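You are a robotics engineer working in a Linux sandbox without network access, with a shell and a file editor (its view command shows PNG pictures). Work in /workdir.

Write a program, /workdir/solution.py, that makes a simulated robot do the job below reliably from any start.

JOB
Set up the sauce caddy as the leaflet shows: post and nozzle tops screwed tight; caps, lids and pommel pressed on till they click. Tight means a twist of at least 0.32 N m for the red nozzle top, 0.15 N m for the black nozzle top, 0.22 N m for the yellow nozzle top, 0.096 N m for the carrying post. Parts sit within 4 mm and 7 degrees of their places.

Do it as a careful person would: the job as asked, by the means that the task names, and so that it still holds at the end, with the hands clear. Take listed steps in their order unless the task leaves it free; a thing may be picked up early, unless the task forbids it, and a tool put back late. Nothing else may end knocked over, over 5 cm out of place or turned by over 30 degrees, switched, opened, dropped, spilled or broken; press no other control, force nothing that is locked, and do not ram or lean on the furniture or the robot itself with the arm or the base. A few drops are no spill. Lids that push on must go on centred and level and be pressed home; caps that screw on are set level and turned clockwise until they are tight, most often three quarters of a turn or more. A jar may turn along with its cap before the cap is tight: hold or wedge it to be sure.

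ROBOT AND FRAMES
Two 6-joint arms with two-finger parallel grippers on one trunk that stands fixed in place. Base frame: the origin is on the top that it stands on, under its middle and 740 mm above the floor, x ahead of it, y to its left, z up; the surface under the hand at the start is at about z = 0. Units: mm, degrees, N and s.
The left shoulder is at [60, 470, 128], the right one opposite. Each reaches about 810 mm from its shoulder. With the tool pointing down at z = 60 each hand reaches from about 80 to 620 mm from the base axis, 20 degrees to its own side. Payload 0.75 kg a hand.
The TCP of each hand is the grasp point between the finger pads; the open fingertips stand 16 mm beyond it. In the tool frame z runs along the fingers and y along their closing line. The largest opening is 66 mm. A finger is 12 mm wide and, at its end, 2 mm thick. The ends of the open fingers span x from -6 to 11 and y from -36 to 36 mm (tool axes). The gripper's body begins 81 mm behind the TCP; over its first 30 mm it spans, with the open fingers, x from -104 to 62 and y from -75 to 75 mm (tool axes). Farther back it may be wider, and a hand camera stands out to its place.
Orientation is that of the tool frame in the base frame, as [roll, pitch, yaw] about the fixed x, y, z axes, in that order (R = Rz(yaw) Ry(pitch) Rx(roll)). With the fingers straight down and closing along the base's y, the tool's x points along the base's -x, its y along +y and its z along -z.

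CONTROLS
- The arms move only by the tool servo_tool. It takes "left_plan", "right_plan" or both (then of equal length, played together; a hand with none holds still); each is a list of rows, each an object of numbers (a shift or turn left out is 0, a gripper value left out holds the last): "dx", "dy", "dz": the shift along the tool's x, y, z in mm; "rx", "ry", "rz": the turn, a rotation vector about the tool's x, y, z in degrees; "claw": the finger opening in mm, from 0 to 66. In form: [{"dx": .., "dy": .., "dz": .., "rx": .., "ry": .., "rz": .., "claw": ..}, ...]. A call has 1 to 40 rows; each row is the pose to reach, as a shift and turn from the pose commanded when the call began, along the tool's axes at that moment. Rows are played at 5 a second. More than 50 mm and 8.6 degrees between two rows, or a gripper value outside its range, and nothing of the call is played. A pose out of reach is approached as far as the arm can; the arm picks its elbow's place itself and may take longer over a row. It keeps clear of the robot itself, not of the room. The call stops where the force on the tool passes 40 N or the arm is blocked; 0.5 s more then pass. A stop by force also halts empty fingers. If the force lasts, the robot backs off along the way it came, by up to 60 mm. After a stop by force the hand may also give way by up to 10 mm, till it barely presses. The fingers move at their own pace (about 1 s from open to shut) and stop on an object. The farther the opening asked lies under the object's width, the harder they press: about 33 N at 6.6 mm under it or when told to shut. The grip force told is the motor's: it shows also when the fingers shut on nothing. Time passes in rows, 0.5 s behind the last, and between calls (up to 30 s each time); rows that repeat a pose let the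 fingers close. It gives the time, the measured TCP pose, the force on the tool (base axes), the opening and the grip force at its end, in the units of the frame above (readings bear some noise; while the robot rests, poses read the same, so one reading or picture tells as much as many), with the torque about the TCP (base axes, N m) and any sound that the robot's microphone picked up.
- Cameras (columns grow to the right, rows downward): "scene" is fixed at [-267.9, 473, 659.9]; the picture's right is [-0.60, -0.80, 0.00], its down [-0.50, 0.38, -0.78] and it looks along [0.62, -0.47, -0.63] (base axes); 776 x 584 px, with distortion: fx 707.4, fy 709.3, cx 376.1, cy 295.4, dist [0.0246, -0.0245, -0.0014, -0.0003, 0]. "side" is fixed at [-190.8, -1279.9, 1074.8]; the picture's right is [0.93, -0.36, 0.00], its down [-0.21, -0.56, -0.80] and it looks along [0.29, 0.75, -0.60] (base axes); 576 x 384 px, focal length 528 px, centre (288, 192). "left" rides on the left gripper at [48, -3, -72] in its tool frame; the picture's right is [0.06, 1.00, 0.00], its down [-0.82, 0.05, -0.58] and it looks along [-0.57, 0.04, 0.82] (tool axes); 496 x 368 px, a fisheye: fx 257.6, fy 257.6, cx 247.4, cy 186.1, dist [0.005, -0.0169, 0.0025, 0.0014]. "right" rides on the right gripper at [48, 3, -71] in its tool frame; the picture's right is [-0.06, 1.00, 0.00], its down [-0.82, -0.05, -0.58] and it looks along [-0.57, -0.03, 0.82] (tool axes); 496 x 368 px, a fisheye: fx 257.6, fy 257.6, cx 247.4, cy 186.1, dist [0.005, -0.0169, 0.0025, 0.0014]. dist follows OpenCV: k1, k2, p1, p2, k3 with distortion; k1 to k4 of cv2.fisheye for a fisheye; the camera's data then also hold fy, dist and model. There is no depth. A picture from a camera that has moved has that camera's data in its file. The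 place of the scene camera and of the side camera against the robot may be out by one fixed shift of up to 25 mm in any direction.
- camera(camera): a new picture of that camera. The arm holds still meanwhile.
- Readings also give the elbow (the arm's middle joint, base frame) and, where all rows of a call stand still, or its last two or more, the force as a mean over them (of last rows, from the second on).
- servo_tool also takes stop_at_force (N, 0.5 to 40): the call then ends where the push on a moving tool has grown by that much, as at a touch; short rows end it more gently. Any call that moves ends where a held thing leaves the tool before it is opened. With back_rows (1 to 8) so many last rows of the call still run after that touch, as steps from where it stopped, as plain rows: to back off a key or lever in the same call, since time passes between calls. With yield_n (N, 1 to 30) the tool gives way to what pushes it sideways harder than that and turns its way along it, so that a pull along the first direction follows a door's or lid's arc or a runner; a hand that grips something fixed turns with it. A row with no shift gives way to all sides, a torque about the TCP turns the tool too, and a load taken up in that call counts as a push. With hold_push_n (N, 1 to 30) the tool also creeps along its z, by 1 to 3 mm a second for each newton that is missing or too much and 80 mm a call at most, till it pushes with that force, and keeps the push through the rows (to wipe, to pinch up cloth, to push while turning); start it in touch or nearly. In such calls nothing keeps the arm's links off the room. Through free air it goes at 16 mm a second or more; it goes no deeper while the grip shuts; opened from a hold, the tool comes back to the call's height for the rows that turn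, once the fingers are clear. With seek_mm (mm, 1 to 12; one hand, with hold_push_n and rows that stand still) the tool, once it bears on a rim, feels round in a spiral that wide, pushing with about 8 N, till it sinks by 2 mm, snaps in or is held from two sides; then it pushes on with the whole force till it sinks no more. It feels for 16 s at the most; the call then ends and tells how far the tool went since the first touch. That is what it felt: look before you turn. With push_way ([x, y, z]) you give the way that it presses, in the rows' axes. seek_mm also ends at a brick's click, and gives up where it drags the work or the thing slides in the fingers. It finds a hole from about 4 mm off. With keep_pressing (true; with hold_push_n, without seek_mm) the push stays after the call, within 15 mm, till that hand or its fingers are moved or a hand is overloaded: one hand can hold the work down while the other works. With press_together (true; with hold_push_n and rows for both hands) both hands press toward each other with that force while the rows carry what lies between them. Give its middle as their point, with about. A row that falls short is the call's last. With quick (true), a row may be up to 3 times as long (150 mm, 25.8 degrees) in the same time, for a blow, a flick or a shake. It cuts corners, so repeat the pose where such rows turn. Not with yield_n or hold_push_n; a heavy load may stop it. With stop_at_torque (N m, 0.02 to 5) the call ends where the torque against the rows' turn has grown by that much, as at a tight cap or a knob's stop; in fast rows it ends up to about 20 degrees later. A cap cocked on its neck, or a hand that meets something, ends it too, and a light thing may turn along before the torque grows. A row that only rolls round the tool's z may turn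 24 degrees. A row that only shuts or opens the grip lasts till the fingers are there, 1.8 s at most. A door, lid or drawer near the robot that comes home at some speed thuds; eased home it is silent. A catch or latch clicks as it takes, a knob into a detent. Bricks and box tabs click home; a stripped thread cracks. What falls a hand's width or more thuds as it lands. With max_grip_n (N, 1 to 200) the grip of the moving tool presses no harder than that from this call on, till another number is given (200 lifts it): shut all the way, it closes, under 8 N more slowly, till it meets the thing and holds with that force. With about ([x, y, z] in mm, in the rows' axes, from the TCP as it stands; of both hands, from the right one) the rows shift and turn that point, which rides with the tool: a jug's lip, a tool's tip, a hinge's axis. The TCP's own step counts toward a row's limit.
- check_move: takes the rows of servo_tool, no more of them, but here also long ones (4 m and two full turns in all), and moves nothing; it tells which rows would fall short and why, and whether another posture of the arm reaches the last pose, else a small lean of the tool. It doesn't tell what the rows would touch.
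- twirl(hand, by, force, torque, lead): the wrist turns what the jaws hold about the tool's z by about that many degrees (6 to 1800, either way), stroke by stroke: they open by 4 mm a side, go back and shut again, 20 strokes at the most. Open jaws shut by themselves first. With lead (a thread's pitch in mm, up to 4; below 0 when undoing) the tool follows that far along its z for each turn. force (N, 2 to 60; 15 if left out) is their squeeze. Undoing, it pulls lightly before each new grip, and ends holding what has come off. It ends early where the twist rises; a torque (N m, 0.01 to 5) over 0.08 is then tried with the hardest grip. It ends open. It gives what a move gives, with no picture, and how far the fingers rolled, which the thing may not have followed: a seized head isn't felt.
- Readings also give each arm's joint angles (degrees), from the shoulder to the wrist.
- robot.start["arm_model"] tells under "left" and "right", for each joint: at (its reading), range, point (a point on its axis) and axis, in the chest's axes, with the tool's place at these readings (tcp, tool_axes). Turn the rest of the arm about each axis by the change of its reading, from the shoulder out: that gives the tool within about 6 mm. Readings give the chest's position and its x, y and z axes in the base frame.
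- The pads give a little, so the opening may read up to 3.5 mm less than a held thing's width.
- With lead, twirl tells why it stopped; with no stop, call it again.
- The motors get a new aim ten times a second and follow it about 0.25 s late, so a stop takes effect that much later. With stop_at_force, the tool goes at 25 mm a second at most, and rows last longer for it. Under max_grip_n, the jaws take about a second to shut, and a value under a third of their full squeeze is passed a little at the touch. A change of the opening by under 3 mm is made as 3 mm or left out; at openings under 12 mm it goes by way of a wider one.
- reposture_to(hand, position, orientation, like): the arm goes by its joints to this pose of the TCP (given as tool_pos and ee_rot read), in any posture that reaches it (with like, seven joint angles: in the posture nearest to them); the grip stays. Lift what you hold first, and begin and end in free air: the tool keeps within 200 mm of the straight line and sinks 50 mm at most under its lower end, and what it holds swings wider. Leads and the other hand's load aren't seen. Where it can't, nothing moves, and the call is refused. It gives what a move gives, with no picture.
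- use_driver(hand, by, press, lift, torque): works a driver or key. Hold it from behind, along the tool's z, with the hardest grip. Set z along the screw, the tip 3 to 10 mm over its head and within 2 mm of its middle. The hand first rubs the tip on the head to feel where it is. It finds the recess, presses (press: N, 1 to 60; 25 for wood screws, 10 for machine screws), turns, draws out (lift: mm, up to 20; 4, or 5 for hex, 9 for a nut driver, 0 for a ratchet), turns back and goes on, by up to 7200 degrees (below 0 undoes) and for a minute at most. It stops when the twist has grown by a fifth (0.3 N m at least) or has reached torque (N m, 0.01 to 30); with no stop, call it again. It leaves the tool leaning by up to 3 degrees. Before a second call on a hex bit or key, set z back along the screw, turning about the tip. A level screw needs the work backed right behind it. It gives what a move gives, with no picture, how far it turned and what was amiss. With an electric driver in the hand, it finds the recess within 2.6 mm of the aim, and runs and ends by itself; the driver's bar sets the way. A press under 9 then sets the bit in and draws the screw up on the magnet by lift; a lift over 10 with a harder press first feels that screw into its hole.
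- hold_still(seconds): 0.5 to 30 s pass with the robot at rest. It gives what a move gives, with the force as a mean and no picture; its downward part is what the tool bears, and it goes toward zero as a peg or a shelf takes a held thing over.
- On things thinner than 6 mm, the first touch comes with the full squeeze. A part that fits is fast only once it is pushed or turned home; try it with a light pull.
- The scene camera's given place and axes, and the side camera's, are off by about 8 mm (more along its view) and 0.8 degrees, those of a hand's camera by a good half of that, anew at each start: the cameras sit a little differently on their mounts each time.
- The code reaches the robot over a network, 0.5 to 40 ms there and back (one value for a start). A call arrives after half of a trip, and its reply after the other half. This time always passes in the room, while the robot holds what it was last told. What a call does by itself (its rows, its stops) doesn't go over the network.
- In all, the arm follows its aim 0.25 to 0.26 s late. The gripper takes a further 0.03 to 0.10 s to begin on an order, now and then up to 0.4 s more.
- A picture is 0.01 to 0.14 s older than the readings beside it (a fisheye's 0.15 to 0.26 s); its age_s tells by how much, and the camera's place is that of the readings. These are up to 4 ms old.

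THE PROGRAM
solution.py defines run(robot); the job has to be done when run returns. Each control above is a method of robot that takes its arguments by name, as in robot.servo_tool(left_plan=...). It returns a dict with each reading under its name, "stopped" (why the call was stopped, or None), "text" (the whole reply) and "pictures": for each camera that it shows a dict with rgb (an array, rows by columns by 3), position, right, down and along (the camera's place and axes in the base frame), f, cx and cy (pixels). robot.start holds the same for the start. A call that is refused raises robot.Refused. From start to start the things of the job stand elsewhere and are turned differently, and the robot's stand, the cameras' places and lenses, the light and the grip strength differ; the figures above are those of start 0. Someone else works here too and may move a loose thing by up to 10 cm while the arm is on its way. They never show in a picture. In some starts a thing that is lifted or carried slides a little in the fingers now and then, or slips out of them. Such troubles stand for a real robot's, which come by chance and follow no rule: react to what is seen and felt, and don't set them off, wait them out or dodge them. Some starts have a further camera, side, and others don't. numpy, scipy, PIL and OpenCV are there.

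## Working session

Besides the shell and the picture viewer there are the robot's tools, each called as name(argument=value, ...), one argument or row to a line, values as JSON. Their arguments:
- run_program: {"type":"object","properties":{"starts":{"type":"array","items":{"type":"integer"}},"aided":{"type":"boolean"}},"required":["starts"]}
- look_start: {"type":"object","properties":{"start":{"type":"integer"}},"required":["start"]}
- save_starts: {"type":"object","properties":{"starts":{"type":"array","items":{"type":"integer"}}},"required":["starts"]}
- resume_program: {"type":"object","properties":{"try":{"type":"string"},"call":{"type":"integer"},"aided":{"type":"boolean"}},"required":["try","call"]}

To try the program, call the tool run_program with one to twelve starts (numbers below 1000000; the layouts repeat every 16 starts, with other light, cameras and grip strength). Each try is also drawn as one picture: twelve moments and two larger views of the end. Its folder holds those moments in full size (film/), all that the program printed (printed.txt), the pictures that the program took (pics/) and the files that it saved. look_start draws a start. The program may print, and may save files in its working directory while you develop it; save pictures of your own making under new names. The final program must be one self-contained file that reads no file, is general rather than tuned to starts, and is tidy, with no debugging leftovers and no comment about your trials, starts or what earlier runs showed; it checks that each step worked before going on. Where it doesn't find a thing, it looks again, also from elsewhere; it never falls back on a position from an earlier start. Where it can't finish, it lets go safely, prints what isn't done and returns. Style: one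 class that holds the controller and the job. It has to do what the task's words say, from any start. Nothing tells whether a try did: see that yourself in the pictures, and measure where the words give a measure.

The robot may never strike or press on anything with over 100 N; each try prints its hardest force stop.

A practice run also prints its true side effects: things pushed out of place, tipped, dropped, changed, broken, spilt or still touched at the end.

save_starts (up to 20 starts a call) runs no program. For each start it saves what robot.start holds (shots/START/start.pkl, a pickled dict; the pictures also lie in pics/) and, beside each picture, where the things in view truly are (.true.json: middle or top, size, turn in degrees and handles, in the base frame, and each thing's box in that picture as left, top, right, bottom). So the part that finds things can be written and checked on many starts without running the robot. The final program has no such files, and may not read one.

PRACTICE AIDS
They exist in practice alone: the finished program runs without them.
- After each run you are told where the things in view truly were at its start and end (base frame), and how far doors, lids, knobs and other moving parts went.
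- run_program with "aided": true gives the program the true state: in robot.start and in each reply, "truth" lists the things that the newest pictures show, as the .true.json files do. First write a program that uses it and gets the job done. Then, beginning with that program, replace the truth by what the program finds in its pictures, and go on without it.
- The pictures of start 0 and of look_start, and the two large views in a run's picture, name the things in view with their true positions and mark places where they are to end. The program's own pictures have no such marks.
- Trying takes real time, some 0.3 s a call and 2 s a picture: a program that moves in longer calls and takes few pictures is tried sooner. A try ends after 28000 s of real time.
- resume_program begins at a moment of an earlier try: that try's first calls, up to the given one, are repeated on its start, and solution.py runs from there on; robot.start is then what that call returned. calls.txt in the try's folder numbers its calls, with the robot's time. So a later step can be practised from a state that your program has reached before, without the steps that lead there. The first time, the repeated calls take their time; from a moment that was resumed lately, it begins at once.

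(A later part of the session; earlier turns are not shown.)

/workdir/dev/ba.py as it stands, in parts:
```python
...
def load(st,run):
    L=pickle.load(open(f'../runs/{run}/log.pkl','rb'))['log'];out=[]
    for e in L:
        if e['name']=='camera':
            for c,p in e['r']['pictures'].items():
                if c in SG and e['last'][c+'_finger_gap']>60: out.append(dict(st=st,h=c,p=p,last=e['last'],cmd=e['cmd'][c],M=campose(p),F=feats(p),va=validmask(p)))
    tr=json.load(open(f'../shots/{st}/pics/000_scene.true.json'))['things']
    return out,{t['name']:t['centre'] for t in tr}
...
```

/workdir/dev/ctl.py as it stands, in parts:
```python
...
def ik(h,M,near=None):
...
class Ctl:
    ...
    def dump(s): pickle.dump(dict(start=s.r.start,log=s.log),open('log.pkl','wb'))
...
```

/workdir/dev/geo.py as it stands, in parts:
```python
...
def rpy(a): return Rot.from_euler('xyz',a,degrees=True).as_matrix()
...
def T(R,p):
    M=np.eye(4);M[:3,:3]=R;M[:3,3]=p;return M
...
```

```bash
cd /workdir/dev; python3 t3.py 2>&1 | tail -20 | cut -c1-250; python3 - <<'E'
from ctl import *
np.set_printoptions(suppress=True,linewidth=170)
for f,h in(('004_start4','left'),('004_start10','right')):
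    D=pickle.load(open(f'../runs/{f}/log.pkl','rb'));prev=D['start']
    for e in D['log']:
        if e['name']!='servo_tool' : continue
        r=e['r']
        if h+'_plan' in e['k']:
            M=T(rpy(r[h+'_ee_rot']),r[h+'_tool_pos']);q=ik(h,M);q0=ik(h,T(rpy(prev[h+'_ee_rot']),prev[h+'_tool_pos']));qc=ik(h,e['cmd'][h])
            if qc is not None: print(len(e['k'][h+'_plan']),(q-q0).round(0),(qc-q).round(1),(e['cmd'][h]-M)[:3,3].round(1),'reach' if 'out of reach' in r['text'] else '')
        prev=r
    print()
E
```

```text
4 left off 95 rms [0.5  0.61 0.51 0.11 0.11 0.05] cam [ 3.8  0.2  0.8 -0.3  0.4  0.2] off [-0.6 -0.3  0.2  1.7  0.5 -2.9] g [-0.  0.  0. -0. -0. -0.] [] [ 1.6  0.3 -2.2]
4 left grav 81 rms [0.49 0.57 0.46 0.09 0.09 0.05] cam [ 3.8  0.3  1.5 -0.3  0.4  0.2] off [-0.5 -0.8 -0.6  1.6  0.5 -2.9] g [-0.    0.04  0.29 -0.11  0.08  0.69] [] [ 2.3 -0.3 -2. ]
4 left gs 77 rms [0.48 0.56 0.45 0.09 0.09 0.04] cam [ 3.7  0.3  1.6 -0.3  0.3  0.2] off [-0.6 -0.6 -0.3  1.7  0.5 -2.9] g [-0.    0.03  0.23 -0.12 -0.25 -0.02] [ 0.   -0.15 -0.08  0.01  0.09  0.08] [ 2.3 -0.3 -1.6]
4 left dir 76 rms [0.5  0.57 0.45 0.08 0.09 0.04] cam [ 3.8  0.3  1.4 -0.3  0.3  0.2] off [-0.6 -0.7 -0.8  1.7  0.5 -2.9] g [-0.    0.03  0.34 -0.16  0.14  0.53] [-0.01  0.01 -0.01 -0.03  0.02  0.  ] [ 2.2 -0.4 -2. ]
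4 right off 43 rms [0.42 0.31 0.27 0.07 0.09 0.04] cam [-2.6 -1.1  2.6 -0.2 -0.1 -0.1] off [-0.7  0.  -0.1  2.1  0.6 -1.7] g [ 0. -0. -0.  0.  0. -0.] [] [ 1.1 -2.  -0.7]
4 right grav 42 rms [0.43 0.3  0.26 0.06 0.09 0.04] cam [-2.6 -1.1  2.5 -0.2 -0.1 -0.1] off [-0.7 -0.  -0.6  2.1  0.6 -1.7] g [ 0.    0.01  0.12 -0.05 -0.14 -0.13] [] [ 1.2 -2.  -0.9]
4 right gs 42 rms [0.45 0.3  0.26 0.06 0.08 0.04] cam [-2.6 -1.1  2.5 -0.2 -0.1 -0.1] off [-0.7 -0.  -0.5  2.1  0.6 -1.7] g [-0.    0.01  0.13 -0.22 -0.1  -0.02] [-0.   -0.   -0.12  0.03 -0.02  0.  ] [ 1.  -2.  -0.8]
4 right dir 40 rms [0.43 0.29 0.21 0.07 0.08 0.04] cam [-2.6 -1.1  2.6 -0.2 -0.1 -0.1] off [-0.7  0.1 -1.   2.1  0.6 -1.7] g [ 0.   -0.01  0.22 -0.06 -0.24 -0.21] [-0.    0.02 -0.   -0.01 -0.01  0.  ] [ 1.1 -2.  -0.8]
10 left off 81 rms [0.52 0.53 0.5  0.07 0.12 0.06] cam [-0.5  3.  -1.7 -0.1  0.1 -0.1] off [ 0.1 -0.1  0.2 -0.1 -1.3  0.9] g [-0.  0.  0. -0. -0. -0.] [] [-3.9 -0.6 -0.7]
10 left grav 70 rms [0.53 0.47 0.44 0.06 0.12 0.06] cam [-0.5  3.  -1.2 -0.1  0.1 -0.1] off [ 0.1 -0.6 -0.1 -0.1 -1.3  0.9] g [-0.    0.03  0.15  0.18 -0.18  0.67] [] [-2.9 -1.4 -0.6]
10 left gs 70 rms [0.52 0.47 0.44 0.07 0.12 0.06] cam [-0.5  3.  -1.2 -0.1  0.1 -0.1] off [ 0.1 -0.5 -0.  -0.1 -1.4  0.9] g [ 0.    0.03  0.15  0.06 -0.29 -0.  ] [ 0.   -0.11 -0.    0.02  0.02  0.1 ] [-2.8 -1.4 -0.4]
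10 left dir 67 rms [0.53 0.48 0.42 0.06 0.11 0.06] cam [-0.5  3.  -1.1 -0.1  0.1 -0.1] off [ 0.1 -0.5 -0.4 -0.1 -1.3  0.9] g [-0.    0.03  0.23  0.18 -0.25  0.27] [-0.01  0.04  0.04 -0.02  0.02  0.01] [-3.  -1.4 -0.7]
10 right off 122 rms [0.92 0.57 0.45 0.13 0.21 0.06] cam [11.7 -2.6  0.3 -0.   0.3  0.1] off [-0.7  0.2  0.   2.1 -2.   0.9] g [ 0. -0.  0. -0.  0.  0.] [] [-7.4 -3.1  0.2]
10 right grav 118 rms [0.97 0.58 0.44 0.13 0.22 0.06] cam [11.8 -2.7 -0.  -0.   0.3  0.1] off [-0.6 -0.1  0.1  2.1 -2.   0.9] g [-0.    0.02  0.02 -0.14 -0.16 -0.37] [] [-6.9 -2.5 -0.5]
10 right gs 118 rms [0.97 0.57 0.44 0.13 0.22 0.06] cam [11.7 -2.6  0.  -0.   0.3  0.1] off [-0.6 -0.1  0.1  2.1 -2.   0.9] g [-0.    0.02  0.01 -0.12 -0.21 -0.04] [ 0.   -0.02  0.02  0.01  0.02 -0.05] [-6.9 -2.5 -0.6]
10 right dir 117 rms [0.94 0.58 0.44 0.13 0.22 0.06] cam [11.7 -2.7  0.1 -0.   0.3  0.1] off [-0.6 -0.1  0.   2.1 -2.   0.9] g [ 0.    0.02  0.02 -0.3  -0.3  -0.34] [ 0.    0.    0.01 -0.03 -0.01  0.01] [-7.1 -2.7 -0.3]
9 [-23. -39.  34.   0.   4. -23.] [ 0.6 -0.5  0.7 -0.4  0.   0.7] [-3.4  0.3 -2. ] 
13 [ 30.  15.  -2.  -1. -13. 116.] [-0.1  0.4 -0.5  0.1  0.1  0.1] [ 1.6 -1.8  0.5] 
20 [   7.   16.  -20.   -0.    4. -152.] [-0.1  0.7 -0.8  0.3  0.3 -0.3] [ 1.5 -2.7 -0.1] 
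18 [   4.   16.  -24.    0.    8. -124.] [ 0.1  0.2  0.   0.2 -0.2 -0.3] [-0.8 -1.6 -1.4] 
12 [ 5.  2. -5. -0.  2. 82.] [-0.1  0.1  0.1  0.6 -0.1  0.2] [-0.7 -0.8 -0.9] 
19 [  4.   8. -10.  -0.   2. 134.] [-0.2  0.1 -0.1  0.6  0.1  0.1] [-0.4 -0.4 -0.4] 
8 [-20. -43.  54.   0. -11.  -7.] [-0.6 -0.3  0.6  0.3  0.1 -0.3] [-0.6  3.8 -1.6] 
20 [   6.  -11.   13.   -3.  -14. -150.] [ 0.1 -0.1  0.1  0.2  0.2 -0. ] [-1.6  0.1 -0.1] 
6 [  2.  -2.   2.  -1.  -3. -29.] [ 0.  -0.1  0.2  0.2  0.1 -0.3] [-1.4  0.8 -1.1] 
6 [ -2.  24. -25.   5.   0. -27.] [-0.2  0.4 -0.8  0.3  0.5 -0.1] [ 1.5 -1.3  2. ] 
20 [  6.  -7.   8.   6.   1. 161.] [ 0.1 -0.4 -0.   0.7  0.1  0.3] [-3.  -0.5  2.8] 
2 [-0. -0.  0.  0. -0. -0.] [ 0.1 -0.3 -0.1  0.6  0.2  0.4] [-2.6 -0.6  2.8] 
10 [ -4.  24. -29.  -7.  19.  53.] [-0.2  0.4 -0.4  0.2  0.1  0.3] [ 1.8 -0.7 -0.5] 
20 [   8.    0.    9.   -0.   -8. -149.] [ 0.1 -0.8  0.1  0.5  0.2 -0.3] [-2.8  0.6  5.6] 
9 [  3.  -0.   3.  -0.  -2. -52.] [ 0.1 -0.5 -0.1  0.5 -0.1 -0.4] [-2.  -1.2  4.1] 
20 [  5.  12. -22.  -0.   9. 161.] [-0.1  0.4 -0.6  0.5 -0.   0.2] [-0.4 -2.7 -0.1] 
3 [ 0.  1. -1. -0.  0.  8.] [ 0.   0.5 -0.9  0.6  0.4  0.1] [-1.5 -2.6  0.4] 
20 [ -12.  -18.   27.    1.  -24. -148.] [-0.3 -0.9  0.4  0.5 -0.2 -0.5] [-0.5  1.9  4.6] 
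20 [ 11.   8.  -9. -17.  -4. 175.] [ 0.2  0.4 -0.5  0.1 -0.2  0.5] [-1.  -3.4  0.2] 
10 [ 4.  5. -6. -7.  1. 70.] [-0.1  0.3 -0.6  0.3  0.  -0.1] [ 0.3 -2.3  0.4] 
20 [  -2.   -2.    4.    1.   -2. -160.] [-0.3 -1.1 -0.   0.7  0.  -0.6] [0.3 1.7 9.4] 
14 [ -1.  -2.   2.   1.  -1. -97.] [-0.2 -1.   0.2  0.5 -0.3 -0.1] [0.4 1.2 7.8] 
15 [-7. -9. 13. 29.  5. 81.] [-0.2 -1.2  0.7  0.6 -0.1  0.3] [-1.8  2.8  5.7] 
13 [ -0.  20. -35.  -7.  28.  82.] [-0.1  0.4 -0.7  0.3  0.4  0.6] [ 0.  -1.3 -0.1] 
20 [  -4.  -17.   31.   18.  -37. -149.] [-0.2 -0.8  0.   0.7 -0.1 -0.4] [-0.2  0.3  7.6] 
5 [ -2.  -9.  17.  -7. -12. -17.] [-0.1 -0.8  0.4  0.1 -0.4 -0.1] [-0.2  1.4  4.1] 
2 [ -5. -10.   3.   2.   7.  -5.] [ 0.2 -0.6  0.3  0.1  0.2  0.4] [-3.2  1.2  2.1] 
20 [-31. -19.   3.  -9.  41. 127.] [ 0.7  0.2 -1.2 -0.6  0.8  1.2] [ 0.7 -1.   5.3] 
5 [-6. -1. -1. -3.  4. 17.] [ 0.5 -0.1 -1.  -0.5  0.7  0.8] [ 0.2 -0.1  5.5] 
6 [ 0.  0. -0.  0.  0.  0.] [ 0.7  0.2 -0.4 -0.6  0.5  0.8] [-0.2 -0.3  1.4] 
6 [-0. -0. -0.  0.  0. -0.] [ 0.7  0.2 -0.4 -0.6  0.5  0.8] [-0.1 -0.4  1.3] 
6 [ 0. -0.  0. -0.  0.  0.] [ 0.4  0.3 -0.4 -0.3  0.5  0.6] [-0.1 -0.5  1.3] 

10 [-36. -61.  68.   1.  -8. -36.] [ 0.8  0.2  0.3 -0.6 -0.2  0.5] [ 0.1  0.9 -1.9] 
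13 [ 41.  29. -19.  -1. -10. -44.] [ 0.2  0.7 -0.7  0.   0.2 -0.2] [ 0.3  2.9 -0.7] 
20 [ 14.  -3.  10. -21. -29. 159.] [-0.  -0.2  0.2  0.3 -0.3 -0.4] [-0.6  0.1  0.3] 
20 [  -5.   23.  -36.   21.   35. -156.] [-0.4  0.4 -0.3  0.6  0.1 -0.6] [ 1.5  0.6 -1.7] 
1 [ 0.  0. -0. -0.  0.  0.] [-0.4  0.4 -0.3  0.6  0.1 -0.6] [ 1.5  0.5 -1.7] 
14 [ -24.  -36.   49.   16.  -39. -116.] [ 0.3 -0.  -0.2  0.1  0.2  0.1] [-1.4  1.3  1.3] 
16 [ 18.  43. -63. -15.  46. 130.] [ 0.1  1.2 -1.9  0.2  1.   0.1] [ 0.1  3.3 -0.4] 
15 [ -10.  -22.   41.   17.  -44. -108.] [-0.2 -0.7  0.4  0.4 -0.4 -0.4] [ 0.1 -1.2  3.6] 
6 [ 16.   9. -18. -17.  34.  13.] [ 0.1  1.1 -0.8  0.3  0.1  0.1] [-0.3  4.6 -3.6] 
17 [-14. -13.  17.  -3. -18.  98.] [-0.  -0.2 -0.1 -0.1 -0.1  0.2] [0.5 0.  2.6] 
4 [  8.  19. -26.   3.  21.   4.] [-0.1  0.6 -0.7  0.3  0.4 -0.1] [ 0.6  1.4 -1.1] 
19 [   8.    3.   -1.    0.   -3. -120.] [ 0.   0.6 -0.7  0.3  0.4 -0.2] [-0.8  1.9 -1.3] 
7 [ -4. -16.  30.  -4. -28.  33.] [-0.1 -0.8  0.5 -0.  -0.3  0.2] [-0.  -1.8  3.8] 
20 [  4.   7. -13.  -3.   6. 165.] [ 0.2  0.8 -0.8  0.3  0.2 -0. ] [-0.9  3.8 -2.1] 
7 [ 1.  3. -4. -1.  2. 41.] [-0.   0.5 -0.6  0.5  0.2 -0.2] [-0.4  2.4 -1.2] 
20 [  -7.    5.  -11.    7.   17. -162.] [-0.2  0.7 -0.9  0.3  0.5 -0.5] [ 1.6  1.3 -1.2] 
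5 [ -1.   1.  -3.   1.   3. -24.] [-0.1  0.4 -0.3  0.2  0.1 -0.3] [ 0.8  0.9 -2.3] 
5 [ -0. -19.  36.   1. -31. -13.] [-0.1 -0.7  0.8  0.2 -0.6 -0.1] [-0.7 -1.9  0.8] 
20 [  2.  13. -20.  -1.  19. 161.] [ 0.1  0.8 -0.9  0.3  0.5  0.2] [-0.9  2.7 -1.4] 
5 [ 0.  2. -4. -0.  4. 24.] [-0.1  0.7 -0.6  0.3  0.3 -0. ] [ 0.4  1.7 -1.9] 
8 [ 14.  -7.  12. -23. -25.  50.] [-0.3 -0.8 -0.3  0.7  0.2 -0.4] [ 1.1 -0.9  7.5] 
20 [ -15.   -0.   -4.   19.   18. -180.] [-0.2  0.6 -0.7  0.5  0.3 -0.4] [ 1.   2.  -0.9] 
9 [ -5.   2.  -3.   4.   8. -61.] [-0.1  0.6 -0.4  0.2  0.2 -0.2] [ 0.6  1.4 -2.3] 
9 [ 15.   1.   3.  -8. -17.  64.] [-0.3  0.7 -0.2  0.6  0.  -0.5] [ 1.2  0.8 -5. ] 
2 [-2. -9.  6.  0.  3. -2.] [-0.6 -0.5 -0.   0.9  0.4 -0.8] [ 0.9 -2.5  2.9] 
15 [-55. -34.  21.   8.  27.  45.] [ 0.3  0.1 -1.2 -0.8  0.7  0.5] [ 1.8 -1.   5.7] 
6 [-0. -0. -0. -0.  0.  0.] [ 0.4  0.2 -1.1 -0.7  0.6  0.4] [ 1.7 -0.4  4.9] 
6 [-0. -0. -0.  0. -0. -0.] [ 0.6  0.3 -1.1 -0.8  0.6  0.5] [1.6 0.1 4.5] 
6 [ 0. -0. -0. -0. -0.  0.] [ 0.6  0.5 -1.1 -0.7  0.6  0.5] [1.9 0.4 3.8] 
```

```bash
mkdir -p /workdir/src; cd /workdir/src; cat > a_geo.py <<'E'
"""Sets up the sauce caddy: post, bottles, nozzle tops, tip caps, pots, lids, spoons, pommel.

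Lengths are in mm and angles in degrees. Places are given in the caddy's frame: its origin lies
on the table under the stud, and its axes are those of the base.
"""
from types import SimpleNamespace

import cv2
import numpy as np
from scipy.spatial.transform import Rotation

SIDE = {'left': 1, 'right': -1}
OTHER = {'left': 'right', 'right': 'left'}
EX, EY, EZ = np.eye(3)
DOWN = np.diag([-1.0, 1.0, -1.0])
JOINT_LOW = np.array([-120, -95, 20, -150, 12, -170])
JOINT_HIGH = np.array([120, 66, 165, 150, 121, 170])
OPEN = 66.0


# ---------------------------------------------------------------- poses and arms

def unit(v):
    return v / (np.linalg.norm(v, axis=-1, keepdims=True) + 1e-12)


def turn(vector):
    """Rotation matrices of rotation vectors."""
    v = np.radians(np.asarray(vector, float))
    angle = np.linalg.norm(v, axis=-1)[..., None, None] / np.pi
    skew = np.cross(np.eye(3), v[..., None, :])
    return np.eye(3) + np.sinc(angle) * skew + np.sinc(angle / 2) ** 2 / 2 * skew @ skew


def about(axis, angle):
    return turn(np.asarray(angle, float)[..., None] * axis)


def turn_vector(rotation):
    return Rotation.from_matrix(rotation).as_rotvec(degrees=True)


def swing(a, b):
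    """The least rotation that takes direction a to direction b."""
    normal = np.cross(a, b)
    size = np.linalg.norm(normal)
    return about(normal / size if size > 1e-9 else EX, np.degrees(np.arctan2(size, a @ b)))


def pose(place=(0, 0, 0), rotation=np.eye(3)):
    shape = np.broadcast_shapes(np.shape(place)[:-1], np.shape(rotation)[:-2])
    out = np.zeros(shape + (4, 4))
    out[..., :3, :3], out[..., :3, 3], out[..., 3, 3] = rotation, place, 1
    return out


def inverse(frame):
    back = np.swapaxes(frame[..., :3, :3], -1, -2)
    return pose(-(back @ frame[..., :3, 3:])[..., 0], back)


def carry(frame, points):
    return points @ np.swapaxes(frame[..., :3, :3], -1, -2) + frame[..., None, :3, 3]


def nudged(frame, twist):
    """The frame shifted, and turned about its own origin, along the outer axes."""
    return pose(frame[..., :3, 3] + twist[..., :3], turn(twist[..., 3:]) @ frame[..., :3, :3])


def twist_between(a, b):
    rotation = b[..., :3, :3] @ np.swapaxes(a[..., :3, :3], -1, -2)
    angles = turn_vector(rotation.reshape(-1, 3, 3)).reshape(rotation.shape[:-1])
    return np.concatenate([b[..., :3, 3] - a[..., :3, 3], angles], -1)


def raised(frame, height):
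    return pose(np.asarray(height, float)[..., None] * EZ) @ frame


def facing(yaw, lean=0.0):
    """A tool that points down, leans by lean toward yaw, and whose camera looks toward yaw."""
    return about(EZ, yaw) @ about(EY, -np.asarray(lean, float)) @ DOWN


def shoulder(hand):
    return np.array([60.0, 470.0 * SIDE[hand], 128.0])


def arm_points(hand, q):
    """Elbow, wrist and tool axes at the joint angles q."""
    s = -SIDE[hand]
    upper = about(EZ, s * q[..., 0]) @ about(EY, q[..., 1])
    fore = upper @ about(EY, q[..., 2])
    elbow = shoulder(hand) + upper @ [59.55, 0, 300]
    tool = fore @ about(EZ, s * q[..., 3]) @ about(EY, q[..., 4]) @ about(EZ, s * q[..., 5])
    return elbow, elbow + 300 * fore[..., 2], tool


def forward(hand, q):
    _, wrist, tool = arm_points(hand, q)
    return pose(wrist + 200 * tool[..., 2], tool)


def backward(hand, frame):
    """Joint angles for tool poses, elbow up; NaN where the arm is too short."""
    s, upper, kink = -SIDE[hand], np.hypot(59.55, 300), np.degrees(np.arctan2(59.55, 300))
    x, y, z = np.moveaxis(frame[..., :3, 3] - 200 * frame[..., :3, 2] - shoulder(hand), -1, 0)
    cosine = (x * x + y * y + z * z - upper ** 2 - 300 ** 2) / (600 * upper)
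    bend = np.arccos(np.clip(cosine, -1, 1))
    waist = np.degrees(np.arctan2(y, x))
    lift = np.degrees(np.arctan2(np.hypot(x, y), z)
                      - np.arctan2(300 * np.sin(bend), upper + 300 * np.cos(bend)))
    bend = np.degrees(bend)
    w = np.swapaxes(about(EZ, waist) @ about(EY, lift + bend), -1, -2) @ frame[..., :3, :3]
    wrist = np.degrees([s * np.arctan2(w[..., 1, 2], w[..., 0, 2]),
                        np.arccos(np.clip(w[..., 2, 2], -1, 1)),
                        s * np.arctan2(w[..., 2, 1], -w[..., 2, 0])])
    q = np.stack([s * waist, lift - kink, bend + kink, *wrist], -1)
    return np.where((cosine > 1)[..., None], np.nan, q)


def joint_room(q):
    """How far the tightest joint is from its limit; negative for a pose out of reach."""
    return np.nan_to_num(np.minimum(q - JOINT_LOW, JOINT_HIGH - q).min(-1), nan=-99.0)
E
cat > /workdir/solution.py <<'E'
import sys,pickle,time; sys.path.insert(0,'/workdir/src')
from a_geo import *
class C:
    def __init__(s,robot): s.r=robot; s.last=robot.start; s.log=[]; s.aim={}
    def call(s,name,**k):
        t=time.time(); r=getattr(s.r,name)(**k)
        if 'left_tool_pos' in r: s.last=r
        s.log.append(dict(name=name,k=k,r=r,last=s.last,aim=dict(s.aim),dt=time.time()-t)); return r
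    def read(s,h): return pose(s.last[h+'_tool_pos'],Rotation.from_euler('xyz',s.last[h+'_ee_rot'],degrees=True).as_matrix())
    def sync(s,h):
        s.aim[h]=s.read(h); r=s.call('reposture_to',hand=h,position=list(map(float,s.last[h+'_tool_pos'])),orientation=list(map(float,s.last[h+'_ee_rot']))); print(r['text'],s.log[-1]['dt'])
    def go(s,tg):
        qs={h:(backward(h,s.aim[h]),backward(h,M)) for h,M in tg.items()}
        for n in range(2,80):
            t=np.linspace(0,1,n+1)[:,None];t=.6*t+.4*t*t*(3-2*t);P={h:forward(h,a+(b-a)*t) for h,(a,b) in qs.items()}
            d=np.vstack([twist_between(p[:-1],p[1:]) for p in P.values()])
            if np.linalg.norm(d[:,:3],axis=1).max()<45 and np.linalg.norm(d[:,3:],axis=1).max()<8.2: break
        plan={}
        for h,p in P.items():
            D=twist_between(np.eye(4),inverse(s.aim[h])@np.concatenate([p[1:],p[-1:]]));s.aim[h]=p[-1]
            plan[h+'_plan']=[dict(zip('dx dy dz rx ry rz'.split(),map(float,d))) for d in D]
        r=s.call('servo_tool',**plan)
        if r['stopped'] or 'out of reach' in r['text']: print(r['text'])
def run(robot):
    c=C(robot); sys.stdout=open('out.txt','w')
    for h in SIDE: c.sync(h)
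    print(c.call('check_move',left_plan=[dict(dz=-5.)])['text'])
    for x,y,z,yaw in [(230,200,330,0),(300,300,300,80),(380,260,300,0),(300,320,300,-90),(280,160,290,-80),(250,240,320,-170),(160,280,290,-170)]:
        c.go({h:pose([x,y*s,z],facing(yaw*s)) for h,s in SIDE.items()})
        for h in SIDE: c.call('camera',camera=h)
    pickle.dump(dict(start=robot.start,log=c.log),open('log.pkl','wb'))
E
python3 - <<'E'
from a_geo import *
np.set_printoptions(suppress=True)
for x,y,z,yaw in [(230,200,330,0),(300,300,300,80),(380,260,300,0),(300,320,300,-90),(280,160,290,-80),(250,240,320,-170),(160,280,290,-170)]:
    for h,s in SIDE.items():
        M=pose([x,y*s,z],facing(yaw*s));q=backward(h,M);print(h,q.round(),abs(forward(h,q)-M).max().round(6),end=' ')
    print()
print(facing(0,30).round(2))
E
```

```text
left [ 58.  -5.  75.  -0. 109.  58.] 0.0 right [ 58.  -5.  75.   0. 109.  58.] 0.0 
left [ 35. -11.  88.  -0. 103. 115.] 0.0 right [ 35. -11.  88.   0. 103. 115.] 0.0 
left [ 33.   7.  68.  -0. 106.  33.] 0.0 right [ 33.   7.  68.   0. 106.  33.] 0.0 
left [ 32. -13.  90.  -0. 103. -58.] 0.0 right [ 32. -13.  90.   0. 103. -58.] 0.0 
left [ 55.   6.  71.  -0. 103. -25.] 0.0 right [ 55.   6.  71.   0. 103. -25.] 0.0 
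left [  50.   -9.   82.   -0.  107. -120.] 0.0 right [  50.   -9.   82.    0.  107. -120.] 0.0 
left [  62.  -26.  103.   -0.  103. -108.] 0.0 right [  62.  -26.  103.    0.  103. -108.] 0.0 
[[-0.87  0.    0.5 ]
 [ 0.    1.    0.  ]
 [-0.5   0.   -0.87]]
```

run_program(
  starts=[0,1,2,3,4,5,6,7],
)

```text
start 0: the program ran to its end; ended at 19 s after 24 calls; force stops 1, the hardest at 55 N; side effects: none; picture: runs/009_start0/film.png
truly, at the start (base frame, mm): red squeeze bottle middle [328.0, 292.0, 66.0], turned -123.0 degrees; black squeeze bottle middle [392.0, 144.0, 66.0], turned 97.0 degrees; yellow squeeze bottle middle [133.0, 331.0, 57.0], turned -159.0 degrees; green relish pot middle [407.0, -275.0, 31.0], turned -90.0 degrees; relish spoon middle [427.0, 60.0, 60.0], turned -90.0 degrees; orange relish pot middle [212.0, -292.0, 31.0], turned -44.0 degrees; relish spoon middle [427.0, 10.0, 60.0], turned -90.0 degrees; blue relish pot middle [341.0, -260.0, 31.0], turned -5.0 degrees; relish spoon middle [427.0, -40.0, 60.0], turned -90.0 degrees; red nozzle top middle [407.0, 218.0, 31.0], turned -90.0 degrees; red tip cap middle [154.0, 141.0, 7.0], turned 59.0 degrees; black nozzle top middle [205.0, 224.0, 31.0], turned 33.0 degrees; black tip cap middle [398.0, 368.0, 7.0], turned -128.0 degrees; yellow nozzle top middle [317.0, 218.0, 31.0], turned -90.0 degrees; yellow tip cap middle [362.0, 375.0, 7.0], turned 38.0 degrees; green pot lid middle [219.0, -373.0, 15.0], turned -177.0 degrees
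truly, at the end (base frame, mm): red squeeze bottle middle [328.0, 292.0, 66.0], turned -123.0 degrees; black squeeze bottle middle [392.0, 144.0, 66.0], turned 97.0 degrees; yellow squeeze bottle middle [133.0, 331.0, 57.0], turned -159.0 degrees; green relish pot middle [407.0, -275.0, 31.0], turned -90.0 degrees; relish spoon middle [427.0, 60.0, 60.0], turned -90.0 degrees; orange relish pot middle [212.0, -292.0, 31.0], turned -44.0 degrees; relish spoon middle [427.0, 10.0, 60.0], turned -90.0 degrees; blue relish pot middle [341.0, -260.0, 31.0], turned -5.0 degrees; relish spoon middle [427.0, -40.0, 60.0], turned -90.0 degrees; red nozzle top middle [407.0, 218.0, 31.0], turned -90.0 degrees; red tip cap middle [154.0, 141.0, 7.0], turned 59.0 degrees; black nozzle top middle [205.0, 224.0, 31.0], turned 33.0 degrees; black tip cap middle [398.0, 368.0, 7.0], turned -128.0 degrees; yellow nozzle top middle [317.0, 218.0, 31.0], turned -90.0 degrees; yellow tip cap middle [362.0, 375.0, 7.0], turned 38.0 degrees; green pot lid middle [219.0, -373.0, 15.0], turned -177.0 degrees

start 1: the program ran to its end; ended at 19 s after 24 calls; force stops 1, the hardest at 46 N; side effects: none; picture: runs/009_start1/film.png
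truly, at the start (base frame, mm): red squeeze bottle middle [482.0, 394.0, 57.0], turned -78.0 degrees; black squeeze bottle middle [397.0, 240.0, 66.0], turned 70.0 degrees; yellow squeeze bottle middle [227.0, 295.0, 66.0], turned -90.0 degrees; green relish pot middle [407.0, -275.0, 31.0], turned -90.0 degrees; relish spoon middle [427.0, 60.0, 60.0], turned -90.0 degrees; orange relish pot middle [219.0, -283.0, 31.0], turned -68.0 degrees; relish spoon middle [427.0, 10.0, 60.0], turned -90.0 degrees; blue relish pot middle [317.0, -275.0, 31.0], turned -90.0 degrees; relish spoon middle [427.0, -40.0, 60.0], turned -90.0 degrees; red nozzle top middle [319.0, 408.0, 22.0], turned -179.0 degrees; red tip cap middle [296.0, 174.0, 16.0], turned -54.0 degrees; black nozzle top middle [109.0, 347.0, 22.0], turned -60.0 degrees; black tip cap middle [423.0, 114.0, 16.0], turned 13.0 degrees; yellow nozzle top middle [317.0, 218.0, 31.0], turned -90.0 degrees; yellow tip cap middle [353.0, 126.0, 16.0], turned 113.0 degrees; green pot lid middle [227.0, -375.0, 15.0], turned -90.0 degrees
truly, at the end (base frame, mm): red squeeze bottle middle [482.0, 394.0, 57.0], turned -78.0 degrees; black squeeze bottle middle [397.0, 240.0, 66.0], turned 70.0 degrees; yellow squeeze bottle middle [227.0, 295.0, 66.0], turned -90.0 degrees; green relish pot middle [407.0, -275.0, 31.0], turned -90.0 degrees; relish spoon middle [427.0, 60.0, 60.0], turned -90.0 degrees; orange relish pot middle [219.0, -283.0, 31.0], turned -68.0 degrees; relish spoon middle [427.0, 10.0, 60.0], turned -90.0 degrees; blue relish pot middle [317.0, -275.0, 31.0], turned -90.0 degrees; relish spoon middle [427.0, -40.0, 60.0], turned -90.0 degrees; red nozzle top middle [319.0, 408.0, 22.0],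 turned -179.0 degrees; red tip cap middle [296.0, 174.0, 16.0], turned -54.0 degrees; black nozzle top middle [109.0, 347.0, 22.0], turned -60.0 degrees; black tip cap middle [423.0, 114.0, 16.0], turned 13.0 degrees; yellow nozzle top middle [317.0, 218.0, 31.0], turned -90.0 degrees; yellow tip cap middle [353.0, 126.0, 16.0], turned 113.0 degrees; green pot lid middle [227.0, -375.0, 15.0], turned -90.0 degrees

start 2: the program ran to its end; ended at 19 s after 24 calls; force stops 1, the hardest at 58 N; side effects: none; picture: runs/009_start2/film.png
truly, at the start (base frame, mm): red squeeze bottle middle [317.0, 295.0, 66.0], turned -90.0 degrees; black squeeze bottle middle [407.0, 295.0, 66.0], turned -90.0 degrees; yellow squeeze bottle middle [227.0, 295.0, 66.0], turned -90.0 degrees; green relish pot middle [407.0, -275.0, 31.0], turned -90.0 degrees; relish spoon middle [427.0, 60.0, 60.0], turned -90.0 degrees; orange relish pot middle [206.0, -275.0, 31.0], turned -29.0 degrees; relish spoon middle [427.0, 10.0, 60.0], turned -90.0 degrees; blue relish pot middle [307.0, -279.0, 31.0], turned 85.0 degrees; relish spoon middle [427.0, -40.0, 60.0], turned -90.0 degrees; red nozzle top middle [471.0, 391.0, 22.0], turned -168.0 degrees; red tip cap middle [135.0, 124.0, 7.0], turned -67.0 degrees; black nozzle top middle [17.0, 196.0, 22.0], turned 119.0 degrees; black tip cap middle [337.0, 237.0, 16.0], turned -51.0 degrees; yellow nozzle top middle [391.0, 146.0, 31.0], turned -31.0 degrees; yellow tip cap middle [355.0, 365.0, 7.0], turned 19.0 degrees; green pot lid middle [269.0, -470.0, 6.0], turned -6.0 degrees
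truly, at the end (base frame, mm): red squeeze bottle middle [317.0, 295.0, 66.0], turned -90.0 degrees; black squeeze bottle middle [407.0, 295.0, 66.0], turned -90.0 degrees; yellow squeeze bottle middle [227.0, 295.0, 66.0], turned -90.0 degrees; green relish pot middle [407.0, -275.0, 31.0], turned -90.0 degrees; relish spoon middle [427.0, 60.0, 60.0], turned -90.0 degrees; orange relish pot middle [206.0, -275.0, 31.0], turned -29.0 degrees; relish spoon middle [427.0, 10.0, 60.0], turned -90.0 degrees; blue relish pot middle [307.0, -279.0, 31.0], turned 85.0 degrees; relish spoon middle [427.0, -40.0, 60.0], turned -90.0 degrees; red nozzle top middle [471.0, 391.0, 22.0], turned -168.0 degrees; red tip cap middle [135.0, 124.0, 7.0], turned -67.0 degrees; black nozzle top middle [17.0, 196.0, 22.0], turned 119.0 degrees; black tip cap middle [337.0, 237.0, 16.0], turned -51.0 degrees; yellow nozzle top middle [391.0, 146.0, 31.0], turned -31.0 degrees; yellow tip cap middle [355.0, 365.0, 7.0], turned 19.0 degrees; green pot lid middle [269.0, -470.0, 6.0], turned -6.0 degrees

start 3: the program ran to its end; ended at 20 s after 24 calls; force stops 1, the hardest at 40 N; side effects: none; picture: runs/009_start3/film.png
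truly, at the start (base frame, mm): red squeeze bottle middle [338.0, 280.0, 66.0], turned -161.0 degrees; black squeeze bottle middle [411.0, 390.0, 57.0], turned 178.0 degrees; yellow squeeze bottle middle [171.0, 373.0, 57.0], turned 17.0 degrees; green relish pot middle [438.0, -296.0, 31.0], turned -137.0 degrees; relish spoon middle [427.0, 60.0, 60.0], turned -90.0 degrees; orange relish pot middle [230.0, -250.0, 31.0], turned -111.0 degrees; relish spoon middle [427.0, 10.0, 60.0], turned -90.0 degrees; blue relish pot middle [304.0, -305.0, 31.0], turned 79.0 degrees; relish spoon middle [427.0, -40.0, 60.0], turned -90.0 degrees; red nozzle top middle [407.0, 218.0, 31.0], turned -90.0 degrees; red tip cap middle [199.0, 141.0, 16.0], turned -91.0 degrees; black nozzle top middle [132.0, 224.0, 22.0], turned 100.0 degrees; black tip cap middle [419.0, 109.0, 16.0], turned -55.0 degrees; yellow nozzle top middle [349.0, 384.0, 22.0], turned -96.0 degrees; yellow tip cap middle [400.0, -21.0, 16.0], turned 20.0 degrees; green pot lid middle [212.0, -388.0, 15.0], turned -62.0 degrees
truly, at the end (base frame, mm): red squeeze bottle middle [338.0, 280.0, 66.0], turned -161.0 degrees; black squeeze bottle middle [411.0, 390.0, 57.0], turned 178.0 degrees; yellow squeeze bottle middle [171.0, 373.0, 57.0], turned 17.0 degrees; green relish pot middle [438.0, -296.0, 31.0], turned -137.0 degrees; relish spoon middle [427.0, 60.0, 60.0], turned -90.0 degrees; orange relish pot middle [230.0, -250.0, 31.0], turned -111.0 degrees; relish spoon middle [427.0, 10.0, 60.0], turned -90.0 degrees; blue relish pot middle [304.0, -305.0, 31.0], turned 79.0 degrees; relish spoon middle [427.0, -40.0, 60.0], turned -90.0 degrees; red nozzle top middle [407.0, 218.0, 31.0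], turned -90.0 degrees; red tip cap middle [199.0, 141.0, 16.0], turned -91.0 degrees; black nozzle top middle [132.0, 224.0, 22.0], turned 100.0 degrees; black tip cap middle [419.0, 109.0, 16.0], turned -55.0 degrees; yellow nozzle top middle [349.0, 384.0, 22.0], turned -96.0 degrees; yellow tip cap middle [400.0, -21.0, 16.0], turned 20.0 degrees; green pot lid middle [212.0, -388.0, 15.0], turned -62.0 degrees

start 4: the program ran to its end; ended at 19 s after 24 calls; force stops 1, the hardest at 40 N; side effects: none; picture: runs/009_start4/film.png
truly, at the start (base frame, mm): red squeeze bottle middle [456.0, 384.0, 57.0], turned 64.0 degrees; black squeeze bottle middle [407.0, 295.0, 66.0], turned -90.0 degrees; yellow squeeze bottle middle [223.0, 368.0, 57.0], turned 129.0 degrees; green relish pot middle [385.0, -294.0, 31.0], turned 19.0 degrees; relish spoon middle [427.0, 60.0, 60.0], turned -90.0 degrees; orange relish pot middle [209.0, -277.0, 31.0], turned 119.0 degrees; relish spoon middle [427.0, 10.0, 60.0], turned -90.0 degrees; blue relish pot middle [298.0, -287.0, 31.0], turned 21.0 degrees; relish spoon middle [427.0, -40.0, 60.0], turned -90.0 degrees; red nozzle top middle [381.0, 209.0, 31.0], turned 64.0 degrees; red tip cap middle [193.0, 155.0, 16.0], turned 167.0 degrees; black nozzle top middle [207.0, 239.0, 31.0], turned -56.0 degrees; black tip cap middle [419.0, 130.0, 16.0], turned 92.0 degrees; yellow nozzle top middle [317.0, 218.0, 31.0], turned -90.0 degrees; yellow tip cap middle [438.0, 176.0, 16.0], turned 1.0 degrees; green pot lid middle [227.0, -375.0, 15.0], turned -90.0 degrees
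truly, at the end (base frame, mm): red squeeze bottle middle [456.0, 384.0, 57.0], turned 64.0 degrees; black squeeze bottle middle [407.0, 295.0, 66.0], turned -90.0 degrees; yellow squeeze bottle middle [223.0, 368.0, 57.0], turned 129.0 degrees; green relish pot middle [385.0, -294.0, 31.0], turned 19.0 degrees; relish spoon middle [427.0, 60.0, 60.0], turned -90.0 degrees; orange relish pot middle [209.0, -277.0, 31.0], turned 119.0 degrees; relish spoon middle [427.0, 10.0, 60.0], turned -90.0 degrees; blue relish pot middle [298.0, -287.0, 31.0], turned 21.0 degrees; relish spoon middle [427.0, -40.0, 60.0], turned -90.0 degrees; red nozzle top middle [381.0, 209.0, 31.0], turned 64.0 degrees; red tip cap middle [193.0, 155.0, 16.0], turned 167.0 degrees; black nozzle top middle [207.0, 239.0, 31.0], turned -56.0 degrees; black tip cap middle [419.0, 130.0, 16.0], turned 92.0 degrees; yellow nozzle top middle [317.0, 218.0, 31.0], turned -90.0 degrees; yellow tip cap middle [438.0, 176.0, 16.0], turned 1.0 degrees; green pot lid middle [227.0, -375.0, 15.0], turned -90.0 degrees

start 5: the program ran to its end; ended at 20 s after 24 calls; force stops 0; side effects: none; picture: runs/009_start5/film.png
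truly, at the start (base frame, mm): red squeeze bottle middle [466.0, 82.0, 66.0], turned 5.0 degrees; black squeeze bottle middle [437.0, 213.0, 66.0], turned 178.0 degrees; yellow squeeze bottle middle [148.0, 287.0, 57.0], turned 16.0 degrees; green relish pot middle [457.0, -325.0, 31.0], turned -90.0 degrees; relish spoon middle [477.0, 10.0, 60.0], turned -90.0 degrees; orange relish pot middle [277.0, -325.0, 31.0], turned -90.0 degrees; relish spoon middle [477.0, -40.0, 60.0], turned -90.0 degrees; blue relish pot middle [367.0, -325.0, 31.0], turned -90.0 degrees; relish spoon middle [477.0, -90.0, 60.0], turned -90.0 degrees; red nozzle top middle [422.0, 148.0, 31.0], turned -90.0 degrees; red tip cap middle [207.0, 126.0, 7.0], turned 1.0 degrees; black nozzle top middle [277.0, 168.0, 31.0], turned -90.0 degrees; black tip cap middle [373.0, 327.0, 7.0], turned -118.0 degrees; yellow nozzle top middle [367.0, 168.0, 31.0], turned -90.0 degrees; yellow tip cap middle [489.0, 145.0, 16.0], turned 84.0 degrees; green pot lid middle [277.0, -425.0, 15.0], turned -90.0 degrees
truly, at the end (base frame, mm): red squeeze bottle middle [466.0, 82.0, 66.0], turned 5.0 degrees; black squeeze bottle middle [437.0, 213.0, 66.0], turned 178.0 degrees; yellow squeeze bottle middle [148.0, 287.0, 57.0], turned 16.0 degrees; green relish pot middle [457.0, -325.0, 31.0], turned -90.0 degrees; relish spoon middle [477.0, 10.0, 60.0], turned -90.0 degrees; orange relish pot middle [277.0, -325.0, 31.0], turned -90.0 degrees; relish spoon middle [477.0, -40.0, 60.0], turned -90.0 degrees; blue relish pot middle [367.0, -325.0, 31.0], turned -90.0 degrees; relish spoon middle [477.0, -90.0, 60.0], turned -90.0 degrees; red nozzle top middle [422.0, 148.0, 31.0], turned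 -90.0 degrees; red tip cap middle [207.0, 126.0, 7.0], turned 1.0 degrees; black nozzle top middle [277.0, 168.0, 31.0], turned -90.0 degrees; black tip cap middle [373.0, 327.0, 7.0], turned -118.0 degrees; yellow nozzle top middle [367.0, 168.0, 31.0], turned -90.0 degrees; yellow tip cap middle [489.0, 145.0, 16.0], turned 84.0 degrees; green pot lid middle [277.0, -425.0, 15.0], turned -90.0 degrees

start 6: the program ran to its end; ended at 20 s after 24 calls; force stops 0; side effects: none; picture: runs/009_start6/film.png
truly, at the start (base frame, mm): red squeeze bottle middle [464.0, 210.0, 66.0], turned -161.0 degrees; black squeeze bottle middle [443.0, 389.0, 57.0], turned 23.0 degrees; yellow squeeze bottle middle [168.0, 360.0, 57.0], turned -119.0 degrees; green relish pot middle [449.0, -280.0, 31.0], turned 158.0 degrees; relish spoon middle [477.0, 60.0, 60.0], turned -90.0 degrees; orange relish pot middle [277.0, -275.0, 31.0], turned -90.0 degrees; relish spoon middle [477.0, 10.0, 60.0], turned -90.0 degrees; blue relish pot middle [367.0, -275.0, 31.0], turned -90.0 degrees; relish spoon middle [477.0, -40.0, 60.0], turned -90.0 degrees; red nozzle top middle [455.0, 285.0, 31.0], turned -124.0 degrees; red tip cap middle [247.0, 138.0, 16.0], turned 36.0 degrees; black nozzle top middle [265.0, 373.0, 22.0], turned 116.0 degrees; black tip cap middle [436.0, 18.0, 16.0], turned -103.0 degrees; yellow nozzle top middle [390.0, 235.0, 31.0], turned -96.0 degrees; yellow tip cap middle [482.0, 113.0, 16.0], turned 134.0 degrees; green pot lid middle [198.0, -424.0, 6.0], turned -3.0 degrees
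truly, at the end (base frame, mm): red squeeze bottle middle [464.0, 210.0, 66.0], turned -161.0 degrees; black squeeze bottle middle [443.0, 389.0, 57.0], turned 23.0 degrees; yellow squeeze bottle middle [168.0, 360.0, 57.0], turned -119.0 degrees; green relish pot middle [449.0, -280.0, 31.0], turned 158.0 degrees; relish spoon middle [477.0, 60.0, 60.0], turned -90.0 degrees; orange relish pot middle [277.0, -275.0, 31.0], turned -90.0 degrees; relish spoon middle [477.0, 10.0, 60.0], turned -90.0 degrees; blue relish pot middle [367.0, -275.0, 31.0], turned -90.0 degrees; relish spoon middle [477.0, -40.0, 60.0], turned -90.0 degrees; red nozzle top middle [455.0, 285.0, 31.0], turned -124.0 degrees; red tip cap middle [247.0, 138.0, 16.0], turned 36.0 degrees; black nozzle top middle [265.0, 373.0, 22.0], turned 116.0 degrees; black tip cap middle [436.0, 18.0, 16.0], turned -103.0 degrees; yellow nozzle top middle [390.0, 235.0, 31.0], turned -96.0 degrees; yellow tip cap middle [482.0, 113.0, 16.0], turned 134.0 degrees; green pot lid middle [198.0, -424.0, 6.0], turned -3.0 degrees

start 7: the program ran to its end; ended at 18 s after 24 calls; force stops 2, the hardest at 49 N; side effects: none; picture: runs/009_start7/film.png
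truly, at the start (base frame, mm): red squeeze bottle middle [291.0, 338.0, 66.0], turned -91.0 degrees; black squeeze bottle middle [425.0, 443.0, 57.0], turned -120.0 degrees; yellow squeeze bottle middle [78.0, 249.0, 57.0], turned 150.0 degrees; green relish pot middle [357.0, -225.0, 31.0], turned -90.0 degrees; relish spoon middle [377.0, 110.0, 60.0], turned -90.0 degrees; orange relish pot middle [164.0, -204.0, 31.0], turned -143.0 degrees; relish spoon middle [377.0, 60.0, 60.0], turned -90.0 degrees; blue relish pot middle [267.0, -225.0, 31.0], turned -90.0 degrees; relish spoon middle [377.0, 10.0, 60.0], turned -90.0 degrees; red nozzle top middle [330.0, 221.0, 31.0], turned 174.0 degrees; red tip cap middle [115.0, 153.0, 9.0], turned -133.0 degrees; black nozzle top middle [182.0, 422.0, 22.0], turned -93.0 degrees; black tip cap middle [290.0, 289.0, 16.0], turned 125.0 degrees; yellow nozzle top middle [364.0, 327.0, 31.0], turned -114.0 degrees; yellow tip cap middle [404.0, 375.0, 16.0], turned 152.0 degrees; green pot lid middle [-36.0, -303.0, 6.0], turned -173.0 degrees
truly, at the end (base frame, mm): red squeeze bottle middle [291.0, 338.0, 66.0], turned -91.0 degrees; black squeeze bottle middle [425.0, 443.0, 57.0], turned -120.0 degrees; yellow squeeze bottle middle [78.0, 249.0, 57.0], turned 150.0 degrees; green relish pot middle [357.0, -225.0, 31.0], turned -90.0 degrees; relish spoon middle [377.0, 110.0, 60.0], turned -90.0 degrees; orange relish pot middle [164.0, -204.0, 31.0], turned -143.0 degrees; relish spoon middle [377.0, 60.0, 60.0], turned -90.0 degrees; blue relish pot middle [267.0, -225.0, 31.0], turned -90.0 degrees; relish spoon middle [377.0, 10.0, 60.0], turned -90.0 degrees; red nozzle top middle [330.0, 221.0, 31.0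], turned 174.0 degrees; red tip cap middle [115.0, 153.0, 9.0], turned -133.0 degrees; black nozzle top middle [182.0, 422.0, 22.0], turned -93.0 degrees; black tip cap middle [290.0, 289.0, 16.0], turned 125.0 degrees; yellow nozzle top middle [364.0, 327.0, 31.0], turned -114.0 degrees; yellow tip cap middle [404.0, 375.0, 16.0], turned 152.0 degrees; green pot lid middle [-36.0, -303.0, 6.0], turned -173.0 degrees
```

```bash
cd /workdir; ls runs; cat runs/009_start0/out.txt | cut -c1-400 | head -70; cat runs/009_start0/calls.txt | cut -c1-150 | head -12; ls -l --time-style=full-iso runs/009*/log.pkl | cut -c30-
```

```text
002_start4
003_start4
004_start10
004_start4
005_start4
006_start10
006_start4
007_start10
008_start4
009_start0
009_start1
009_start2
009_start3
009_start4
009_start5
009_start6
009_start7
clock: 0.8
left_tool_pos: [296.8, 193.4, 284.7]
left_ee_rot: [179.2, -0.6, 179.9]
left_force: [0.0, -1.2, 4.9]
left_moment: [0.05, 0.03, 0.01]
left_finger_gap: 66.0
left_grip_force: 0.2
left_joint angles: [49.5, 2.7, 0.0, 75.9, -0.1, 102.4, 49.3]
left_elbow: [108.0, 414.0, 425.2]
right_tool_pos: [332.1, -119.3, 252.3]
right_ee_rot: [-179.3, -0.6, -179.8]
right_force: [-5.9, -7.4, -5.4]
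right_moment: [0.22, -0.19, -0.01]
right_finger_gap: 66.0
right_grip_force: 0.0
right_joint angles: [52.2, 18.9, 0.0, 59.7, 0.1, 102.4, 51.9]
right_elbow: [154.0, -348.9, 393.2]
chest position: [0.2, 0.0, 128.1]
chest axes: [[1.0, 0.0, 0.0], [0.0, 1.0, 0.0], [0.0, 0.0, 1.0]] 0.6546676158905029
clock: 1.5
left_tool_pos: [296.8, 193.4, 284.6]
left_ee_rot: [179.2, -0.6, 179.9]
left_force: [0.4, -0.4, 4.4]
left_moment: [0.02, 0.02, 0.0]
left_finger_gap: 66.0
left_grip_force: 0.0
left_joint angles: [49.5, 2.7, 0.0, 75.9, -0.1, 102.4, 49.3]
left_elbow: [108.0, 414.0, 425.2]
right_tool_pos: [332.6, -119.2, 249.4]
right_ee_rot: [-179.0, -0.8, -179.8]
right_force: [-1.0, -0.6, 2.5]
right_moment: [0.05, -0.08, 0.04]
right_finger_gap: 66.0
right_grip_force: 0.0
right_joint angles: [52.2, 19.1, 0.0, 59.9, 0.0, 102.3, 51.9]
right_elbow: [154.9, -348.2, 392.2]
chest position: [0.2, 0.0, 128.1]
chest axes: [[1.0, 0.0, 0.0], [0.0, 1.0, 0.0], [0.0, 0.0, 1.0]] 0.5941677093505859
every row is in reach
clock: 8.5
left_tool_pos: [350.7, 273.8, 294.9]
left_ee_rot: [178.9, -0.5, -150.2]
left_force: [9.5, -5.8, 7.0]
left_moment: [0.19, 0.28, 0.03]
left_finger_gap: 66.0
left_grip_force: 0.0
left_joint angles: [34.0, 0.6, 0.0, 76.4, 0.0, 104.2, 63.7]
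left_elbow: [111.8, 435.1, 426.9]
right_tool_pos: [340.8, -271.0, 300.7]
right_ee_rot: [-178.2, -1.2, 137.8]
right_force: [8.6, 5.3, 7.8]
right_moment: [-0.08, 0.21, -0.02]
right_finger_gap: 66.0
right_grip_force: 0.0
right_joint angles: [34.9, 0.0, 0.0, 76.0, 0.8, 105.9, 77.2]
right_elbow: [109.0, -436.0, 428.1]
left joints allow a turn about the tool's z of: [230.0, -110.0]
right joints allow a turn about the tool's z of: [90.0, -250.0]
chest position: [0.3, 0.0, 128.1]
chest axes: [[1.0, 0.0001, 0.0], [-0.0001, 1.0, 0.0], [0.0, 0.0, 1.0]]
stops so far: 1, the hardest at 55 N
stopped in row 9 (right hand): the force on the tool passed its limit at 55 N (the readings are from after the stop); the commanded pose is now the measured one
1 0.8 s reposture_to
2 1.5 s reposture_to
3 1.5 s check_move
4 3.0 s servo_tool
5 3.0 s camera
6 3.0 s camera
7 6.2 s servo_tool
8 6.2 s camera
9 6.2 s camera
10 8.5 s servo_tool
11 8.5 s camera
12 8.5 s camera
2064 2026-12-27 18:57:09.913782175 +0000 runs/009_start0/log.pkl
2245 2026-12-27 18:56:48.205781382 +0000 runs/009_start1/log.pkl
2262 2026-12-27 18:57:12.313782263 +0000 runs/009_start2/log.pkl
2219 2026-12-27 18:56:50.049781449 +0000 runs/009_start3/log.pkl
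2259 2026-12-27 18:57:08.801782135 +0000 runs/009_start4/log.pkl
1367 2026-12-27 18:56:46.497781319 +0000 runs/009_start5/log.pkl
1356 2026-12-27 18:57:11.933782249 +0000 runs/009_start6/log.pkl
2881 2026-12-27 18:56:50.021781448 +0000 runs/009_start7/log.pkl
```

```bash
cd /workdir; for s in 0 1 2 3 4 7; do grep -E "^(stopped|right_tool_pos|right_ee|right_force)" runs/009_start$s/out.txt | tail -n +7 | cut -c1-100 | tr '\n' ' '; echo; done; ls runs/009_start7/film
```

```text
right_tool_pos: [340.8, -271.0, 300.7] right_ee_rot: [-178.2, -1.2, 137.8] right_force: [8.6, 5.3, 7.8] stopped in row 9 (right hand): the force on the tool passed its limit at 55 N (the readings are from 
right_tool_pos: [336.3, -272.0, 300.5] right_ee_rot: [-178.2, -1.2, 136.0] right_force: [4.3, 5.8, 6.9] stopped in row 9 (right hand): the force on the tool passed its limit at 46 N (the readings are from 
right_tool_pos: [337.4, -271.6, 300.4] right_ee_rot: [-178.1, -1.2, 135.6] right_force: [5.5, 5.3, 8.2] stopped in row 9 (right hand): the force on the tool passed its limit at 58 N (the readings are from 
right_tool_pos: [347.7, -269.1, 291.1] right_ee_rot: [-177.3, -2.5, 148.9] right_force: [-0.5, 0.1, -1.2] stopped in row 11 (right hand): the force on the tool passed its limit at 40 N (the readings are fro 
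right_tool_pos: [346.2, -272.0, 292.1] right_ee_rot: [-177.4, -2.1, 148.4] right_force: [2.5, 1.2, 2.9] stopped in row 10 (right hand): the force on the tool passed its limit at 40 N (the readings are fro 
right_tool_pos: [317.8, -285.6, 297.5] right_ee_rot: [-177.8, -0.5, 112.8] right_force: [6.0, 4.9, 6.8] stopped in row 6 (right hand): the force on the tool passed its limit at 49 N (the readings are from right_tool_pos: [286.7, -210.8, 294.1] right_ee_rot: [180.0, -2.9, -160.7] right_force: [8.2, 10.4, 7.0] stopped in row 4 (right hand): the force on the tool passed its limit at 40 N (the readings are from 
00_0s.png
01_0s.png
02_7s.png
03_7s.png
04_7s.png
05_12s.png
06_12s.png
07_18s.png
08_18s.png
09_18s.png
10_18s.png
11_18s.png
```

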